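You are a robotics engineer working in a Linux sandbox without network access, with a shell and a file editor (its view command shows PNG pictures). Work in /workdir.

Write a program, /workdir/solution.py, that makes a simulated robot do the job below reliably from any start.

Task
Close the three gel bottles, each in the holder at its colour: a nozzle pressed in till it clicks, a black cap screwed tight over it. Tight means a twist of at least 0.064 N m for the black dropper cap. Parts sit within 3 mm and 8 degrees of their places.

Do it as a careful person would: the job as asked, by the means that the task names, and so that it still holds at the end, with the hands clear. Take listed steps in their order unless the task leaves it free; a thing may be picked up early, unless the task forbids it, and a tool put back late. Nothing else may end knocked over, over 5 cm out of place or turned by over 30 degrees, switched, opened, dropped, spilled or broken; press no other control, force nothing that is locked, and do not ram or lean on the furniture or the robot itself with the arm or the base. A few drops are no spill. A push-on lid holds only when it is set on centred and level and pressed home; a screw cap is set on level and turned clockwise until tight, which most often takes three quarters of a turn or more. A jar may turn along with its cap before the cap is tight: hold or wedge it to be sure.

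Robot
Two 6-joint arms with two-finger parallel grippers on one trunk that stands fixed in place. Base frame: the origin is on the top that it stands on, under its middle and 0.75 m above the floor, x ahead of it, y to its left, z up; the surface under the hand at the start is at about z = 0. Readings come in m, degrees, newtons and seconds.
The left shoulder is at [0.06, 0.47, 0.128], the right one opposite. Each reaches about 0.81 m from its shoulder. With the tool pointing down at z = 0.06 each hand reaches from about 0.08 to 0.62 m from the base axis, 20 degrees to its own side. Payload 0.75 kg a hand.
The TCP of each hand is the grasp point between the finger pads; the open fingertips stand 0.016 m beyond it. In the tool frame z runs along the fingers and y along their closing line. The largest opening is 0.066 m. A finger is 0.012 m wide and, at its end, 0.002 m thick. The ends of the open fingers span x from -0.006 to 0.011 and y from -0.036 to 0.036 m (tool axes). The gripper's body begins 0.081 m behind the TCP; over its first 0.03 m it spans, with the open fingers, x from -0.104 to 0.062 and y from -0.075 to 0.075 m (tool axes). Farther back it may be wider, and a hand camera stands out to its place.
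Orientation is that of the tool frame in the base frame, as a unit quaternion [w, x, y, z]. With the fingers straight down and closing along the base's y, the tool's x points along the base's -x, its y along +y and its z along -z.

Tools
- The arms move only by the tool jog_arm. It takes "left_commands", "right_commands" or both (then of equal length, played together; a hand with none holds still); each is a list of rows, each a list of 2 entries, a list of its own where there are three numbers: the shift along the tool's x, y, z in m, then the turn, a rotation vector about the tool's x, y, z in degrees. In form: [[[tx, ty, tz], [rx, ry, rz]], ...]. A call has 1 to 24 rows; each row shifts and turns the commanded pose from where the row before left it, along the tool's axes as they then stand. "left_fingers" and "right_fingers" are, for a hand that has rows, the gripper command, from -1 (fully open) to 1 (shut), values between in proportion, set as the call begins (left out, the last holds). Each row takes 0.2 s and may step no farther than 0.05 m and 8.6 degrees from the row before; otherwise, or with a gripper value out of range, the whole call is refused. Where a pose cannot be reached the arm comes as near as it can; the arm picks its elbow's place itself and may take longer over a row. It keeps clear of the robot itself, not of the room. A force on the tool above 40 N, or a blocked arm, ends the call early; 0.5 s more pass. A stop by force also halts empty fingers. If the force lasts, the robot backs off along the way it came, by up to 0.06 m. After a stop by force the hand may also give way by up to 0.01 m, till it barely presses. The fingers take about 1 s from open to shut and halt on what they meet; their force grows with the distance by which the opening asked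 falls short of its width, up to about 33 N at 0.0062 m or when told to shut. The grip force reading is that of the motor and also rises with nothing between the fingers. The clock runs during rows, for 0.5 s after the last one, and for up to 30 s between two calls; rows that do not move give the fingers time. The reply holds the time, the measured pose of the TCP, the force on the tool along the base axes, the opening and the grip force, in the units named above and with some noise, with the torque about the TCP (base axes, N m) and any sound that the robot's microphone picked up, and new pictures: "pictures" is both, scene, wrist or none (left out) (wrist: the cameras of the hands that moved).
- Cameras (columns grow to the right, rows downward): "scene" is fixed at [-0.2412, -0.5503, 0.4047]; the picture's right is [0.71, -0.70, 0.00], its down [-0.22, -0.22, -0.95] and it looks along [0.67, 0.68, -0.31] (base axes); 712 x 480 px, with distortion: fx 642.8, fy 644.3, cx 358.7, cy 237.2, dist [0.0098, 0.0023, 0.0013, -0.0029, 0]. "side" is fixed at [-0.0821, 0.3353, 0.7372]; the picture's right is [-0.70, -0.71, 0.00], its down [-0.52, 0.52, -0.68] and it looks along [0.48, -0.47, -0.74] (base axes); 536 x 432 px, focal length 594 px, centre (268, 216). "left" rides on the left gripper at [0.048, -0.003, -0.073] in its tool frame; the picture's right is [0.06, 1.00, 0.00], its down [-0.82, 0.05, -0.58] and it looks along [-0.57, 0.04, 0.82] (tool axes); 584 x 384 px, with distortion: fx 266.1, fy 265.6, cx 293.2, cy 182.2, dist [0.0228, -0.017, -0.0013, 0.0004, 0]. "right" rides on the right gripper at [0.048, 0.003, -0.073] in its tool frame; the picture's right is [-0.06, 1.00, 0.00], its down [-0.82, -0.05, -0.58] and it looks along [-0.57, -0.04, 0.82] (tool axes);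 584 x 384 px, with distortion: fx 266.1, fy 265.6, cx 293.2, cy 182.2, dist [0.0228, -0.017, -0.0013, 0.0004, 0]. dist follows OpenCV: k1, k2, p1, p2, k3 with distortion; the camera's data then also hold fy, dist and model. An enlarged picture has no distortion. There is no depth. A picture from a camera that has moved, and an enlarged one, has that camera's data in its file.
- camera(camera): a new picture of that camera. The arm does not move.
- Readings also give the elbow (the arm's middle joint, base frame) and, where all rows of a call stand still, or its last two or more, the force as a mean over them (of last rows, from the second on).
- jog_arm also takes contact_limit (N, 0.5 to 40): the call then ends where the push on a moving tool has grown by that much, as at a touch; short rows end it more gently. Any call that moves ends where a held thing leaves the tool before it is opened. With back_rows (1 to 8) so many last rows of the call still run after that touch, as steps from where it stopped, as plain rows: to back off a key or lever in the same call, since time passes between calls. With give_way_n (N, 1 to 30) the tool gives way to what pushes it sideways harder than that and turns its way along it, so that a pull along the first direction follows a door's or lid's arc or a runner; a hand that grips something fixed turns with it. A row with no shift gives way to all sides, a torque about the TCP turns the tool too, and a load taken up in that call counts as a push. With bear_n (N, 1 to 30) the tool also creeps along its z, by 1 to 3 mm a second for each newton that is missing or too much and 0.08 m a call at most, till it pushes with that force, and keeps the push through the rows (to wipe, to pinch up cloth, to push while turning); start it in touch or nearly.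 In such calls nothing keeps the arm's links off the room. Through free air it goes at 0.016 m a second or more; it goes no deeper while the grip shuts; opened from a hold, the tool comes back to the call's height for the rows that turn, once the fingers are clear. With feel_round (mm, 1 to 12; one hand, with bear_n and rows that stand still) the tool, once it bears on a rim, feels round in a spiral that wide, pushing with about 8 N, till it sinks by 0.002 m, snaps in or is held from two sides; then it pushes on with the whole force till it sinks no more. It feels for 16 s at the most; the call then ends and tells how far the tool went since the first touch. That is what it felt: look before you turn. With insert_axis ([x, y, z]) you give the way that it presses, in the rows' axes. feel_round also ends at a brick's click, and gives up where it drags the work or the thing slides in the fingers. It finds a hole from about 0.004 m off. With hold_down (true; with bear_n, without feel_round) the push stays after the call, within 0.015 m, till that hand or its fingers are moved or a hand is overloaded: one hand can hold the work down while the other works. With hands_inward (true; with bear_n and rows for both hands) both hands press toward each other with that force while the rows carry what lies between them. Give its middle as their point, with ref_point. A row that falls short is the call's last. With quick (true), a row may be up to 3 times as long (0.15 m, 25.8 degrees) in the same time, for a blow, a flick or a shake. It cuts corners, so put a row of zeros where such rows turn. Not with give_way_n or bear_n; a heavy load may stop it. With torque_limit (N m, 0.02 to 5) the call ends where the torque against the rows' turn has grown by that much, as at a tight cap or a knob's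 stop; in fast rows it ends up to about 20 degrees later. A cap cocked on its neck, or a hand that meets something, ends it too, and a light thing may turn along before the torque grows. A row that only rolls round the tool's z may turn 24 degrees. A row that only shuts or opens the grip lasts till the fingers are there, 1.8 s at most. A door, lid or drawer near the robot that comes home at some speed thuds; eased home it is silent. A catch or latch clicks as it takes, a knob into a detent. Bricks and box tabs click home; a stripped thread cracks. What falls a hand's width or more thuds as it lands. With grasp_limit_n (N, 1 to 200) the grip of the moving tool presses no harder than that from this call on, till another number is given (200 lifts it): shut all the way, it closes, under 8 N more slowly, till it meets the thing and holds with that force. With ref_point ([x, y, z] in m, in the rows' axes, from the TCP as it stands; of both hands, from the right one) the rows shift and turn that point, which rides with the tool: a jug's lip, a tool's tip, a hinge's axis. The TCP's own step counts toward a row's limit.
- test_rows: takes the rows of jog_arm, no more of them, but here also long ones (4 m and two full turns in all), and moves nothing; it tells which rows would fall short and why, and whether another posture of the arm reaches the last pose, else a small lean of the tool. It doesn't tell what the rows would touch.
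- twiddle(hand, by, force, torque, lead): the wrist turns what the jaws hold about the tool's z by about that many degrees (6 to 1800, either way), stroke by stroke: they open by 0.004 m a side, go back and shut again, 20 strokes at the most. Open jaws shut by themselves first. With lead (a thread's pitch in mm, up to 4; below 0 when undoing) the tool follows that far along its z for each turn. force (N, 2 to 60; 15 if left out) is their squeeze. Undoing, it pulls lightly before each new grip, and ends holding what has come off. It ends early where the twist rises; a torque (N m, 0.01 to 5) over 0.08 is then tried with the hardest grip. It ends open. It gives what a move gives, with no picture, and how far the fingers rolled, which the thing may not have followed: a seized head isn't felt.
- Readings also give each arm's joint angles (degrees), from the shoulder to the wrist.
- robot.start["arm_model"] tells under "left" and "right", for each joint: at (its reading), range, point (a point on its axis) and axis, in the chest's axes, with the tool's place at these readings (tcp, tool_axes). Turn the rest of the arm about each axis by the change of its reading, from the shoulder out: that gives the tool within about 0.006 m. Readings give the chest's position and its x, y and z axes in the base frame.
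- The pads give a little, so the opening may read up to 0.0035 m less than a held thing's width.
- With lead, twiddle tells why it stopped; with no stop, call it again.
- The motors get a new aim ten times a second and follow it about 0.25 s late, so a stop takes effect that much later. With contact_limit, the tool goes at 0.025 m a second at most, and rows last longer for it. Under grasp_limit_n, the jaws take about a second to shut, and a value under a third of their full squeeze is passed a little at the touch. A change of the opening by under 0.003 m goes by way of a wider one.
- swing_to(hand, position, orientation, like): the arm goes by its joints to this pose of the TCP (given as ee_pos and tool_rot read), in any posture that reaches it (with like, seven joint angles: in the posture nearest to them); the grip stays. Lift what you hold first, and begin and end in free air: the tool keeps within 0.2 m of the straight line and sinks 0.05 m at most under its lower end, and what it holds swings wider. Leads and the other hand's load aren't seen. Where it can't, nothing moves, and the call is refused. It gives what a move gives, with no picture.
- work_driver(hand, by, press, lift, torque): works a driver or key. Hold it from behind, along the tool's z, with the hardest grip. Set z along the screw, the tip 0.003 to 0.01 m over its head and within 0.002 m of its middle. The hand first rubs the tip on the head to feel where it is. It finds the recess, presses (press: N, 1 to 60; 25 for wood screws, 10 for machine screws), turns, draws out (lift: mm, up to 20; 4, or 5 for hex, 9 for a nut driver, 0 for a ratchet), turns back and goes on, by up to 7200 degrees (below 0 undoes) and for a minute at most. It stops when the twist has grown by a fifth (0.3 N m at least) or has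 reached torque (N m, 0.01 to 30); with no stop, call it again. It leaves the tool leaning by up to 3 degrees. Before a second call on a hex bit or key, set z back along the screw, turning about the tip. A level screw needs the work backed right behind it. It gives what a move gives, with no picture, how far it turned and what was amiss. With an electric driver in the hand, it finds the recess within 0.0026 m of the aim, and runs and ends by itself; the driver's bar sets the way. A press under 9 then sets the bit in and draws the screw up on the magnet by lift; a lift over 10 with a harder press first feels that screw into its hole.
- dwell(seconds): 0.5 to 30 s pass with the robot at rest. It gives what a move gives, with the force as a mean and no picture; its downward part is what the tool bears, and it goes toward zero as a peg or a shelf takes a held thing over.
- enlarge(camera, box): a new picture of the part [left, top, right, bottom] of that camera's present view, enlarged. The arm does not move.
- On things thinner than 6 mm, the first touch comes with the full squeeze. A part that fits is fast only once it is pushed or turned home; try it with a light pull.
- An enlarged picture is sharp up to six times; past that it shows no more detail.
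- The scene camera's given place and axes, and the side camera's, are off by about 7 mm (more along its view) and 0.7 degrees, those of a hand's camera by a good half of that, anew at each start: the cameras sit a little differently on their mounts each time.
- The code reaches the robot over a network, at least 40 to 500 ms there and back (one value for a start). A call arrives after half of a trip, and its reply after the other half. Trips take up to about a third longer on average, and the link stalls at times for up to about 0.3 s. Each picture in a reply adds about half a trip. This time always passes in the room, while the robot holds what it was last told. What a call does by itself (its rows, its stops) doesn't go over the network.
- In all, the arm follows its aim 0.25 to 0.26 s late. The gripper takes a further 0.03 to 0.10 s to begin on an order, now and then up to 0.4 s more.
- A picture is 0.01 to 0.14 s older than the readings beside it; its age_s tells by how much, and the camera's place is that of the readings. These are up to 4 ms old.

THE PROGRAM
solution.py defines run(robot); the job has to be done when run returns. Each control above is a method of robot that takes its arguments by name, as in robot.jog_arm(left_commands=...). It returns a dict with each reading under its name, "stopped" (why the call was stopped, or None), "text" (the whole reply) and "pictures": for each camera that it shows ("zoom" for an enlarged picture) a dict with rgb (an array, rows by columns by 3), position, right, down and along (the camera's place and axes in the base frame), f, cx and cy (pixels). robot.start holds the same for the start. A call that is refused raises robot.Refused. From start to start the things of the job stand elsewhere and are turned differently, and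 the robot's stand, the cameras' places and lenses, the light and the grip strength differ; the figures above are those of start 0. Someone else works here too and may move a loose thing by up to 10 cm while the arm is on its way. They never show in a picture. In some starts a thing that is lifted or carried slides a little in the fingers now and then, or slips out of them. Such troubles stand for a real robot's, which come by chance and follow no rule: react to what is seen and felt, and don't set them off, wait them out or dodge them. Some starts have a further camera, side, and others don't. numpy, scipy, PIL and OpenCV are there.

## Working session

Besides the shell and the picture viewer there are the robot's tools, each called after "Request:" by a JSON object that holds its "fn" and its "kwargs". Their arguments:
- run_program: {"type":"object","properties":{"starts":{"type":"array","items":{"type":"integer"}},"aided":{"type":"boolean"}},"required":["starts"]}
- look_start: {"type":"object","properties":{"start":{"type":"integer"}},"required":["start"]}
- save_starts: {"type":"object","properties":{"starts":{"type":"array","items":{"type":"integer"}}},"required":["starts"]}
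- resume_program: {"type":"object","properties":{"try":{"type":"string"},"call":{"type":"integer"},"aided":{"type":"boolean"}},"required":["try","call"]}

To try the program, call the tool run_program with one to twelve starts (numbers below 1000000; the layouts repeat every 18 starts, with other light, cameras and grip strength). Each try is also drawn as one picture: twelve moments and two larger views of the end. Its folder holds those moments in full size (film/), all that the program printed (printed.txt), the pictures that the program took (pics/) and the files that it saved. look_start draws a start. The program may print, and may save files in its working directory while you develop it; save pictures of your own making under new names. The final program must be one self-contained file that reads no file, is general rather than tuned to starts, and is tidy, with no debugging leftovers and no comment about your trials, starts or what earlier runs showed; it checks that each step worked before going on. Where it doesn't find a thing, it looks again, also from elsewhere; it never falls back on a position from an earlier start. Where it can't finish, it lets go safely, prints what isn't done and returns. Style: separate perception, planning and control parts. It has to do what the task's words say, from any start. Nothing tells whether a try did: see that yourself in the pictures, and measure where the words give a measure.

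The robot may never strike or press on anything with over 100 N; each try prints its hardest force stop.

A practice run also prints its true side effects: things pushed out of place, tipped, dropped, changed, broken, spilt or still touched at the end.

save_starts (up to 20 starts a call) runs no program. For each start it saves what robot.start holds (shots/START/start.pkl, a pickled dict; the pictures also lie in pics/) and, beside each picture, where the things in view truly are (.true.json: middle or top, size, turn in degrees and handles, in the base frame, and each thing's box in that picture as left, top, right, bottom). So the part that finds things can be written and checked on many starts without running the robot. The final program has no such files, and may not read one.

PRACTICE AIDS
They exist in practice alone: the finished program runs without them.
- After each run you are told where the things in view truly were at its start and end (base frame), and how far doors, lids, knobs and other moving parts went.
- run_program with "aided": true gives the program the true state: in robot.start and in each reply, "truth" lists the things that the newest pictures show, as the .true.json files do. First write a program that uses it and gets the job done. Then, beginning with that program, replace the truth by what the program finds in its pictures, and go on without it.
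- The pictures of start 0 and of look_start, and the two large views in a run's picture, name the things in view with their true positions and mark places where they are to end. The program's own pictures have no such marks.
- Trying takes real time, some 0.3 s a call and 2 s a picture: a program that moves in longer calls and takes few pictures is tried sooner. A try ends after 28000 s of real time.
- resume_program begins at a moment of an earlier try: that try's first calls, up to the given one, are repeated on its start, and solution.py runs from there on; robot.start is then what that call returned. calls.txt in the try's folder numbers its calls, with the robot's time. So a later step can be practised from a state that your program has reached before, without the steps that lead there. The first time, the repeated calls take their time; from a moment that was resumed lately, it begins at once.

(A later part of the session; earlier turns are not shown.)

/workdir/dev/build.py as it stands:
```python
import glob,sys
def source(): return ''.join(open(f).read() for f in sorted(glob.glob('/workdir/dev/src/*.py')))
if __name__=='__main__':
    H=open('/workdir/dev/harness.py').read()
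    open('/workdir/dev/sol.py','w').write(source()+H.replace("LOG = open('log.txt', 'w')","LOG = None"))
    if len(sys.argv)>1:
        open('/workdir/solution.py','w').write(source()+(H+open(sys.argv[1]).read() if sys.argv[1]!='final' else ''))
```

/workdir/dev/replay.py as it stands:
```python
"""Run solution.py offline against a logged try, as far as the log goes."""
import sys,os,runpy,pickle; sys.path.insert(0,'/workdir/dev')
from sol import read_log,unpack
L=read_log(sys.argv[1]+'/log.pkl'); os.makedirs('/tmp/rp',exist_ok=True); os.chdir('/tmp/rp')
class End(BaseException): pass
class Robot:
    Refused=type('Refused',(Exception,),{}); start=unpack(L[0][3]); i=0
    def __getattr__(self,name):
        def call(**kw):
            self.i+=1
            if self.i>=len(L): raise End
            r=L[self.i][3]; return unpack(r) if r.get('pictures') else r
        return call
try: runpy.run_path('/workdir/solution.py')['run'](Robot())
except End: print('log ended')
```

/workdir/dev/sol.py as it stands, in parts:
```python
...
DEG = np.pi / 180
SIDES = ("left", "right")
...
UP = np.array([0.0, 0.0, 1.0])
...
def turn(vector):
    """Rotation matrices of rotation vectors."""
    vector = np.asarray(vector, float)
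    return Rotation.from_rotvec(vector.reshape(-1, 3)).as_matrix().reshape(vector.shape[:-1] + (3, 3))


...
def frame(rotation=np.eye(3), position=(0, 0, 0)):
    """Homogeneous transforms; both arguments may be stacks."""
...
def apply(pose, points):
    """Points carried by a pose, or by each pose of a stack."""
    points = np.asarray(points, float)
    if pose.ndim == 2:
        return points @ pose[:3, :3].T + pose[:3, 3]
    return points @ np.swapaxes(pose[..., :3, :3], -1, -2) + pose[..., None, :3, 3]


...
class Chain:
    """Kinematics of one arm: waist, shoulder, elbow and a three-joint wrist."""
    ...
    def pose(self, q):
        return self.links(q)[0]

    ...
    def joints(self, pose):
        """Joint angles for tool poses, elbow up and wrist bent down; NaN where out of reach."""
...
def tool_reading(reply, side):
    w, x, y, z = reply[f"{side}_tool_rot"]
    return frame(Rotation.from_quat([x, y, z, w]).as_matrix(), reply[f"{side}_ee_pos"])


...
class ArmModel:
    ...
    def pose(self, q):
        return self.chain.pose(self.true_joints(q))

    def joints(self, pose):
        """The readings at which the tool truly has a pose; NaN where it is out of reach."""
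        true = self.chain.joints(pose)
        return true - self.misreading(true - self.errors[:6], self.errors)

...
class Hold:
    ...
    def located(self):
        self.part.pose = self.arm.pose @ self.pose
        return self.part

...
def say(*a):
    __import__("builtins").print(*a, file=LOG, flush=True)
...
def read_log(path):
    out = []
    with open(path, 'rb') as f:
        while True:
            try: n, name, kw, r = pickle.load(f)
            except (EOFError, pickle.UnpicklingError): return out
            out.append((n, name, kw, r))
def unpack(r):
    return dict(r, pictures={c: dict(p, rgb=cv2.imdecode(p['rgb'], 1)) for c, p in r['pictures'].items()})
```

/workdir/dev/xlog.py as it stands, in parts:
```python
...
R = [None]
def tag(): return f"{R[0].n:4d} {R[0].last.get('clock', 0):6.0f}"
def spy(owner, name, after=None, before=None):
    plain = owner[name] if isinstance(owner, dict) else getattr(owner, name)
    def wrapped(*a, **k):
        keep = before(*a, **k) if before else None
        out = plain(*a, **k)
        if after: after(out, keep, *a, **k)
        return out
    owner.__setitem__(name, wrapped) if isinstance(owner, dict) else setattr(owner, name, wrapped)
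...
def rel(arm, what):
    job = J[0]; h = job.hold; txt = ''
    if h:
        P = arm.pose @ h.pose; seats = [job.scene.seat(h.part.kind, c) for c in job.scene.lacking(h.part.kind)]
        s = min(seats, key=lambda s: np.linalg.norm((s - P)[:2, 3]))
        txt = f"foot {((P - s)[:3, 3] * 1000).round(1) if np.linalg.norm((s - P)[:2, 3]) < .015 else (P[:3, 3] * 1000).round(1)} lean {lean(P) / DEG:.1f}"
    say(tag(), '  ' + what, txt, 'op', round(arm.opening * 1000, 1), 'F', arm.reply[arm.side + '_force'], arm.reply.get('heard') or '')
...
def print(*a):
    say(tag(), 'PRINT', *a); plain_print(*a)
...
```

```bash
cd /workdir && cat > dev/t.py <<'EOF'
from off import *
for run in ('016_start370','016_start367'):
  L=read_log(f'/workdir/runs/{run}/log.pkl'); start=unpack(L[0][3])
  for side in SIDES:
    ch=Chain(start,side); prev=start; seq=[]
    for n,name,kw,r in L[1:]:
        rows=kw.get(side+'_commands')
        if rows and len(rows)==6 and np.allclose(rows[3],0) and np.allclose(rows[4],0):
            q0=ch.joints(tool_reading(prev,side)); q1=ch.joints(tool_reading(r,side)); T=ch.pose(q0); A=[]
            for t,w in rows: T=T@frame(turn(np.array(w)*DEG),t); A.append(ch.joints(T)-q0)
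            seq.append((n,A[2]/DEG,A[5]/DEG,(q1-q0)/DEG))
        elif rows:
            if len(seq)>=5:
                print(run,side)
                for n_,a,b,m in seq: print('  ',n_,'peak',a[:5].round(2),'end',b[:5].round(2),'moved',m[:5].round(2))
            seq=[]
        prev=r
EOF
OMP_NUM_THREADS=1 python3 dev/t.py | head -90
```

```text
016_start370 left
   79 peak [-0.04  0.    0.09  0.42 -0.36] end [-0.04  0.    0.09  0.22 -0.16] moved [ 0.02 -0.12  0.24 -0.05 -0.37]
   80 peak [ 0.02 -0.11  0.24  0.29 -0.05] end [ 0.02 -0.11  0.24 -0.03 -0.25] moved [-0.01 -0.03  0.1  -0.   -0.06]
   81 peak [-0.01 -0.03  0.1   0.46 -0.13] end [-0.01 -0.03  0.1   0.02 -0.13] moved [-0.09  0.02  0.33  0.17 -0.54]
   82 peak [-0.09 -1.19  0.34  0.38 -0.06] end [-0.09 -0.33  0.33  0.18 -0.26] moved [-0.06 -0.64  0.74  0.13 -0.54]
   83 peak [-0.06 -0.28  0.72  0.33 -0.82] end [-0.06 -0.28  0.72  0.13 -0.82] moved [-0.02 -0.09  0.22 -0.   -0.14]
   84 peak [-0.02 -1.11  0.21  0.36 -0.13] end [-0.02 -0.26  0.22  0.04 -0.14] moved [-0.06 -0.23  0.18  0.14 -0.39]
016_start370 left
   105 peak [-0.02 -0.04  0.06  0.4   0.21] end [-0.02 -0.04  0.06  0.2   0.21] moved [ 0.04 -0.05  0.    0.11  0.17]
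   106 peak [ 0.04  0.93  0.02 -0.09 -0.26] end [ 0.04  0.11  0.01 -0.09 -0.04] moved [-0.03  0.07 -0.02 -0.11 -0.18]
   107 peak [-0.03 -0.09 -0.02  0.27  0.04] end [-0.03 -0.09 -0.02  0.07  0.04] moved [ 0.01 -0.02  0.04 -0.   -0.01]
   108 peak [ 0.01 -0.02  0.04  0.3  -0.01] end [ 0.01 -0.02  0.04 -0.02 -0.01] moved [ 0.   -0.02  0.03  0.01 -0.13]
   109 peak [ 0.   -0.02  0.03  0.44  0.16] end [ 0.   -0.02  0.03 -0.   -0.04] moved [-0.   -0.03  0.03  0.12  0.01]
016_start370 left
   123 peak [-0.    0.02  0.1   0.67  0.48] end [-0.    0.02  0.1   0.47  0.28] moved [-0.02 -0.    0.2   0.64  0.12]
   124 peak [-0.02 -1.04  0.19 -0.15 -0.23] end [-0.02 -0.17  0.2   0.05 -0.23] moved [-0.04 -0.71  0.35  0.07 -0.26]
   125 peak [-0.04  0.68  0.35 -0.09 -0.57] end [-0.04 -0.18  0.34  0.11 -0.37] moved [-0.07  0.02  0.38 -0.01 -0.4 ]
   126 peak [-0.07  0.78  0.38  0.18 -0.66] end [-0.07 -0.21  0.37  0.18 -0.45] moved [ 0.02 -0.    0.6   0.04 -0.45]
   127 peak [ 0.02 -1.43  0.58 -0.24 -0.9 ] end [ 0.02 -0.33  0.59 -0.04 -0.71] moved [-0.01 -0.88  0.29 -0.08 -0.75]
   128 peak [-0.01  0.71  0.29  0.   -0.32] end [-0.01 -0.15  0.29  0.   -0.32] moved [-0.06  0.13  0.26  0.26 -0.13]
016_start370 right
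   559 peak [-0.01  1.38 -0.24 -0.35  1.62] end [-0.01  0.54 -0.26 -0.15  1.43] moved [ 0.05  0.91 -0.36 -0.24  1.73]
   560 peak [ 0.05  0.34 -0.35 -0.09  0.18] end [ 0.05  0.34 -0.35 -0.09  0.38] moved [ 0.1  -0.04 -0.18 -0.17 -0.1 ]
   561 peak [ 0.1  -0.04 -0.18 -0.46  0.43] end [ 0.1  -0.04 -0.18 -0.26  0.23] moved [ 0.07  0.03 -0.54 -0.24  0.76]
   562 peak [ 0.07  1.2  -0.51 -0.15  0.61] end [ 0.07  0.37 -0.54 -0.15  0.62] moved [ 0.04  0.75 -0.62 -0.15  0.53]
   563 peak [ 0.04  0.4  -0.62 -0.15  0.9 ] end [ 0.04  0.4  -0.62 -0.15  0.7 ] moved [ 0.1  -0.02 -0.54 -0.08  0.64]
   564 peak [ 0.1   1.16 -0.52 -0.38  0.81] end [ 0.1   0.32 -0.54 -0.18  0.62] moved [ 0.13  0.6  -0.56 -0.37  0.71]
016_start370 right
   623 peak [ 0.03 -0.02  0.13 -0.36 -0.56] end [ 0.03 -0.02  0.13 -0.36 -0.36] moved [-0.03  0.11 -0.25 -0.33 -0.36]
   624 peak [-0.03  0.11 -0.25  0.33  0.54] end [-0.03  0.11 -0.25  0.13  0.34] moved [-0.02 -0.1   0.05  0.21  0.23]
   625 peak [-0.02 -0.1   0.05  0.24 -0.1 ] end [-0.02 -0.1   0.05  0.04 -0.1 ] moved [ 0.05  0.04 -0.14 -0.11  0.14]
   626 peak [ 0.05  0.04 -0.14  0.08  0.46] end [ 0.05  0.04 -0.14 -0.12  0.26] moved [-0.05  0.   -0.07  0.12  0.02]
   627 peak [-0.05  0.95 -0.07  0.31  0.36] end [-0.05  0.13 -0.07  0.12  0.04] moved [ 0.08  0.08 -0.01  0.09  0.16]
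016_start367 left
   105 peak [0.03 0.03 0.04 0.56 0.28] end [0.03 0.03 0.04 0.36 0.28] moved [-0.01  0.06 -0.15  0.03  0.34]
   106 peak [-0.01  0.05 -0.15  0.28 -0.06] end [-0.01  0.05 -0.15 -0.04  0.14] moved [ 0.    0.   -0.23  0.53 -0.04]
   107 peak [ 0.    0.   -0.23 -0.36  0.58] end [ 0.    0.   -0.23 -0.16  0.26] moved [ 0.01 -0.07  0.06 -0.57  0.4 ]
   108 peak [ 0.01 -0.06  0.06 -0.09 -0.28] end [ 0.01 -0.06  0.06 -0.09 -0.08] moved [ 0.    0.01 -0.06 -0.    0.04]
   109 peak [ 0.    0.01 -0.06 -0.   -0.25] end [ 0.    0.01 -0.06 -0.    0.07] moved [ 0.    0.01 -0.06 -0.    0.04]
   110 peak [ 0.    0.01 -0.06 -0.   -0.37] end [ 0.    0.01 -0.06 -0.    0.07] moved [-0.01 -0.05 -0.08 -0.   -0.12]
016_start367 left
   180 peak [ 0.03 -1.07  0.06  0.35  0.08] end [ 0.03 -0.21  0.08  0.15  0.07] moved [-0.03 -0.42  0.27  0.42 -0.12]
   181 peak [-0.03 -0.2   0.27 -0.12 -0.48] end [-0.03 -0.2   0.27  0.08 -0.28] moved [ 0.1  -0.07  0.33 -0.42 -0.36]
   182 peak [ 0.1  -0.06  0.33 -0.31 -0.65] end [ 0.1  -0.06  0.33 -0.31 -0.45] moved [ 0.13  0.01  0.11 -0.36 -0.72]
   183 peak [ 0.13 -1.    0.12 -0.06  0.1 ] end [ 0.13 -0.12  0.11 -0.26 -0.09] moved [ 0.02 -0.48  0.28  0.09  0.42]
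   184 peak [ 0.02  0.71  0.29 -0.01 -0.54] end [ 0.02 -0.15  0.27 -0.01 -0.33] moved [ 0.    0.    0.6  -0.05 -0.71]
   185 peak [ 0.   -1.3   0.58 -0.05 -0.9 ] end [ 0.   -0.32  0.59 -0.05 -0.71] moved [ 0.05 -0.35 -0.1  -0.06 -0.38]
016_start367 left
   194 peak [-0.13  0.04  0.03  0.52 -0.34] end [-0.13  0.04  0.03  0.32 -0.14] moved [-0.02 -0.05  0.14  0.36 -0.65]
   195 peak [-0.02 -0.05  0.14 -0.16  0.02] end [-0.02 -0.05  0.14  0.04 -0.18] moved [ 0.01  0.03  0.12 -0.22 -0.04]
   196 peak [0.01 0.03 0.12 0.17 0.15] end [ 0.01  0.03  0.12 -0.03 -0.17] moved [ 0.03 -0.06  0.22 -0.05 -0.  ]
   197 peak [ 0.04 -1.01  0.21  0.14 -0.68] end [ 0.03 -0.34  0.22 -0.06 -0.25] moved [-0.13 -0.23 -0.    0.26 -0.54]
   198 peak [-0.13  0.05 -0.    0.43  0.2 ] end [-0.13  0.05 -0.    0.23 -0.  ] moved [-0.09 -0.01  0.    0.17  0.31]
   199 peak [-0.09 -0.01  0.    0.37  0.2 ] end [-0.09 -0.01  0.    0.17 -0.  ] moved [-0.05 -0.    0.01  0.   -0.01]
016_start367 left
   303 peak [-0.3   1.    0.   -0.11  0.76] end [-0.3   0.65  0.   -0.1   0.56] moved [-0.37  0.47 -0.   -0.29  0.5 ]
   304 peak [-0.38 -0.12 -0.    0.28 -0.72] end [-0.38 -0.12 -0.    0.08 -0.52] moved [-0.19  0.08 -0.05 -0.06 -0.36]
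   305 peak [-0.19 -0.7  -0.05  0.88 -0.5 ] end [-0.19 -0.36 -0.05  0.55 -0.3 ] moved [-0.55 -0.43  0.04  0.41 -0.75]
   306 peak [-0.56 -0.82  0.03  0.61 -1.02] end [-0.56 -0.48  0.03  0.4  -0.82] moved [-0.31 -0.37 -0.08  1.05 -0.41]
   307 peak [-0.32  0.11 -0.08  0.11 -0.54] end [-0.32  0.11 -0.08  0.11 -0.34] moved [-0.17  0.   -0.04 -0.27 -0.2 ]
   308 peak [-0.17 -0.82 -0.05  0.88 -0.48] end [-0.17 -0.48 -0.05  0.67 -0.28] moved [-0.14 -0.14 -0.15  0.79 -0.15]
016_start367 left
   603 peak [-0.01  0.02 -0.05  0.94  0.66] end [-0.01  0.02 -0.05  0.74  0.46] moved [-0.09 -0.04  0.06  0.64 -0.03]
   604 peak [-0.09 -0.04  0.06  0.39  0.25] end [-0.09 -0.04  0.06  0.19 -0.07] moved [-0.07 -0.08  0.16  0.37 -0.11]
   605 peak [-0.07 -0.08  0.16  0.36  0.24] end [-0.07 -0.08  0.16  0.15 -0.2 ] moved [-0.19  0.1  -0.2   0.09  0.31]
   606 peak [-0.19  0.1  -0.2   0.62  0.46] end [-0.19  0.1  -0.2   0.42  0.26] moved [ 0.01  0.    0.03  0.38 -0.06]
   607 peak [ 0.01  0.    0.03 -0.02  0.28] end [ 0.01  0.    0.03 -0.03 -0.04] moved [-0.07  0.01  0.05 -0.02  0.2 ]
016_start367 left
   704 peak [-0.03  0.02 -0.03  0.69 -0.25] end [-0.03  0.02 -0.03  0.49 -0.05] moved [-0.03 -0.04  0.07  0.63 -0.35]
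   705 peak [-0.03 -0.04  0.07 -0.14  0.11] end [-0.03 -0.04  0.07  0.06 -0.09] moved [ 0.   -0.01 -0.01  0.    0.02]
   706 peak [-0.   -0.01 -0.01 -0.32  0.34] end [-0.   -0.01 -0.01  0.    0.02] moved [ 0.01 -0.06  0.08 -0.06 -0.13]
   707 peak [ 0.01 -0.06  0.08 -0.23  0.09] end [ 0.01 -0.06  0.08 -0.03 -0.11] moved [-0.04  0.05 -0.06  0.1  -0.05]
   708 peak [-0.04  0.05 -0.06 -0.12  0.27] end [-0.04  0.05 -0.06  0.08  0.07] moved [-0.   -0.03  0.07 -0.   -0.04]
   709 peak [-0.   -0.03  0.07 -0.32  0.23] end [-0.   -0.03  0.07  0.   -0.09] moved [ 0.02 -0.09  0.11 -0.06 -0.12]
016_start367 left
   740 peak [ 0.03  0.02 -0.07 -0.31  0.31] end [ 0.03  0.02 -0.07 -0.11  0.11] moved [-0.01 -0.05  0.12 -0.13 -0.38]
   741 peak [-0.01 -0.05  0.11 -0.18  0.04] end [-0.01 -0.05  0.11  0.02 -0.16] moved [-0.04  0.   -0.09  0.09  0.29]
   742 peak [-0.04  0.   -0.09 -0.12  0.33] end [-0.04  0.   -0.09  0.08  0.13] moved [ 0.09 -0.02 -0.   -0.15 -0.04]
   743 peak [ 0.09 -0.02 -0.   -0.37  0.33] end [ 0.09 -0.02 -0.   -0.17  0.01] moved [-0.01 -0.02  0.01 -0.    0.01]
   744 peak [-0.01 -0.02  0.01 -0.31  0.43] end [-0.01 -0.02  0.01  0.01 -0.01] moved [ 0.   -0.07  0.09 -0.19  0.16]
```

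```bash
cd /workdir && cat >> dev/xlog.py <<'EOF'
def true_of(name, point):
    T = [t for t in R[0].last.get('truth') or [] if name in t['name'] and 'centre' in t]
    return min(T, key=lambda t: np.linalg.norm(np.array(t['centre']) - point)) if T else None
def true_err(part):
    c = apply(part.pose, UP * part.kind.length / 2)
    t = true_of({'cap': 'cap', 'nozzle': 'nozzle', 'bottle': 'bottle'}[part.kind.name], c)
    return (c - t['centre']) * 1000 if t else np.full(3, np.nan)
def seat_truth(out, keep, job, colour, *a):
    if R[0].last.get('truth'):
        e = true_err(job.hold.located()); st = job.scene.stacks[colour]; t = true_of('holder', job.scene.holder[:3, 3])
        f = true_err(st[0]) if st else (job.scene.holder[:3, 3] + UP * .022 - t['centre']) * 1000 if t and 'centre' in t else np.zeros(3)
        Rt = job.hold.arm.pose[:3, :3]
        say(tag(), '  TRUE', job.hold.part.kind.name, 'part', e.round(1), 'seat', f.round(1), 'rel(tool)', ((e - f) @ Rt).round(1))
spy(Job, 'sight_seat', seat_truth)
EOF
python3 dev/build.py dev/xlog.py; for r in 367 370 371; do OMP_NUM_THREADS=1 timeout 560 python3 dev/replay.py /workdir/runs/016_start$r >/dev/null; grep -E "TRUE" /tmp/rp/log.txt; done
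```

```text
  55    163   TRUE bottle part [ 3.3 -1.2 -0.9] seat [ 4.  -0.8  0. ] rel(tool) [-0.4 -0.6  0.9]
  80    207   TRUE bottle part [ 3.6 -1.3 -0.6] seat [ 4.3 -0.4  0. ] rel(tool) [-0.9 -0.7  0.6]
 137    322   TRUE bottle part [ 3.5 -1.1 -0.5] seat [ 4.2 -0.7  0. ] rel(tool) [-0.4 -0.7  0.5]
 162    363   TRUE nozzle part [ 4.6 -0.1  1.2] seat [ 4.2  0.  -0. ] rel(tool) [-0.3  0.3 -1.2]
 190    408   TRUE nozzle part [4.1 0.3 0.9] seat [ 4.1  0.2 -0. ] rel(tool) [ 0.1  0.1 -0.9]
 519   1272   TRUE cap part [3.5 0.6 2.9] seat [ 3.5  0.1 -0. ] rel(tool) [ 0.5  0.2 -2.9]
 700   1555   TRUE cap part [3.6 0.4 2.4] seat [ 3.7  0.4 -0. ] rel(tool) [ 0.1 -0.1 -2.4]
  54    167   TRUE bottle part [ 2.1 -3.1  1.6] seat [ 1.5 -2.9  0. ] rel(tool) [-0.3  0.5 -1.6]
  76    208   TRUE bottle part [ 2.8 -1.9  0.5] seat [ 1.6 -2.1  0. ] rel(tool) [-1.3  0.  -0.5]
 102    256   TRUE bottle part [ 2.6 -1.8  1.9] seat [ 2.2 -2.3  0. ] rel(tool) [-0.6  0.5 -1.8]
 133    314   TRUE nozzle part [ 1.6 -1.1  1.6] seat [ 1.  -1.9 -0. ] rel(tool) [ 0.6  0.9 -1.6]
 157    363   TRUE nozzle part [ 3.4  0.8 -2.2] seat [ 2.8 -1.7 -0. ] rel(tool) [-2.5 -0.2  2.2]
 185    420   TRUE nozzle part [ 2.3 -2.2  2.4] seat [ 2.  -1.8  0. ] rel(tool) [-0.4  0.2 -2.4]
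 479   1080   TRUE cap part [ 3.2 -1.6  1.2] seat [ 2.6 -2.5 -0. ] rel(tool) [-1.  -0.4 -1.2]
 632   1335   TRUE cap part [ 3.3 -0.9  2.2] seat [ 2.9 -0.3  0. ] rel(tool) [ 0.4 -0.6 -2.1]
  56    165   TRUE bottle part [ 2.4 -1.6  0.5] seat [ 1.9 -0.6  0. ] rel(tool) [-1.   0.7 -0.5]
  83    212   TRUE bottle part [ 3.8 -0.2  1. ] seat [ 2.4 -0.1  0. ] rel(tool) [-1.4  0.1 -1. ]
 109    258   TRUE bottle part [ 2.9 -1.5  1.4] seat [ 2.9 -1.3  0. ] rel(tool) [-0.  -0.2 -1.4]
 117    270   TRUE bottle part [ 3.1 -0.7  1. ] seat [ 2.6 -1.1  0. ] rel(tool) [-0.4  0.5 -1. ]
 141    316   TRUE nozzle part [2.1 0.1 1.1] seat [ 2.6 -0.1 -0. ] rel(tool) [ 0.4 -0.3 -1.1]
 179    393   TRUE nozzle part [ 2.  -0.1  1.7] seat [ 2.4 -0.6 -0. ] rel(tool) [ 0.6 -0.3 -1.7]
 236    501   TRUE nozzle part [ 2.5 -0.4  2.5] seat [ 2.5 -1.2 -0. ] rel(tool) [ 0.7  0.3 -2.5]
```

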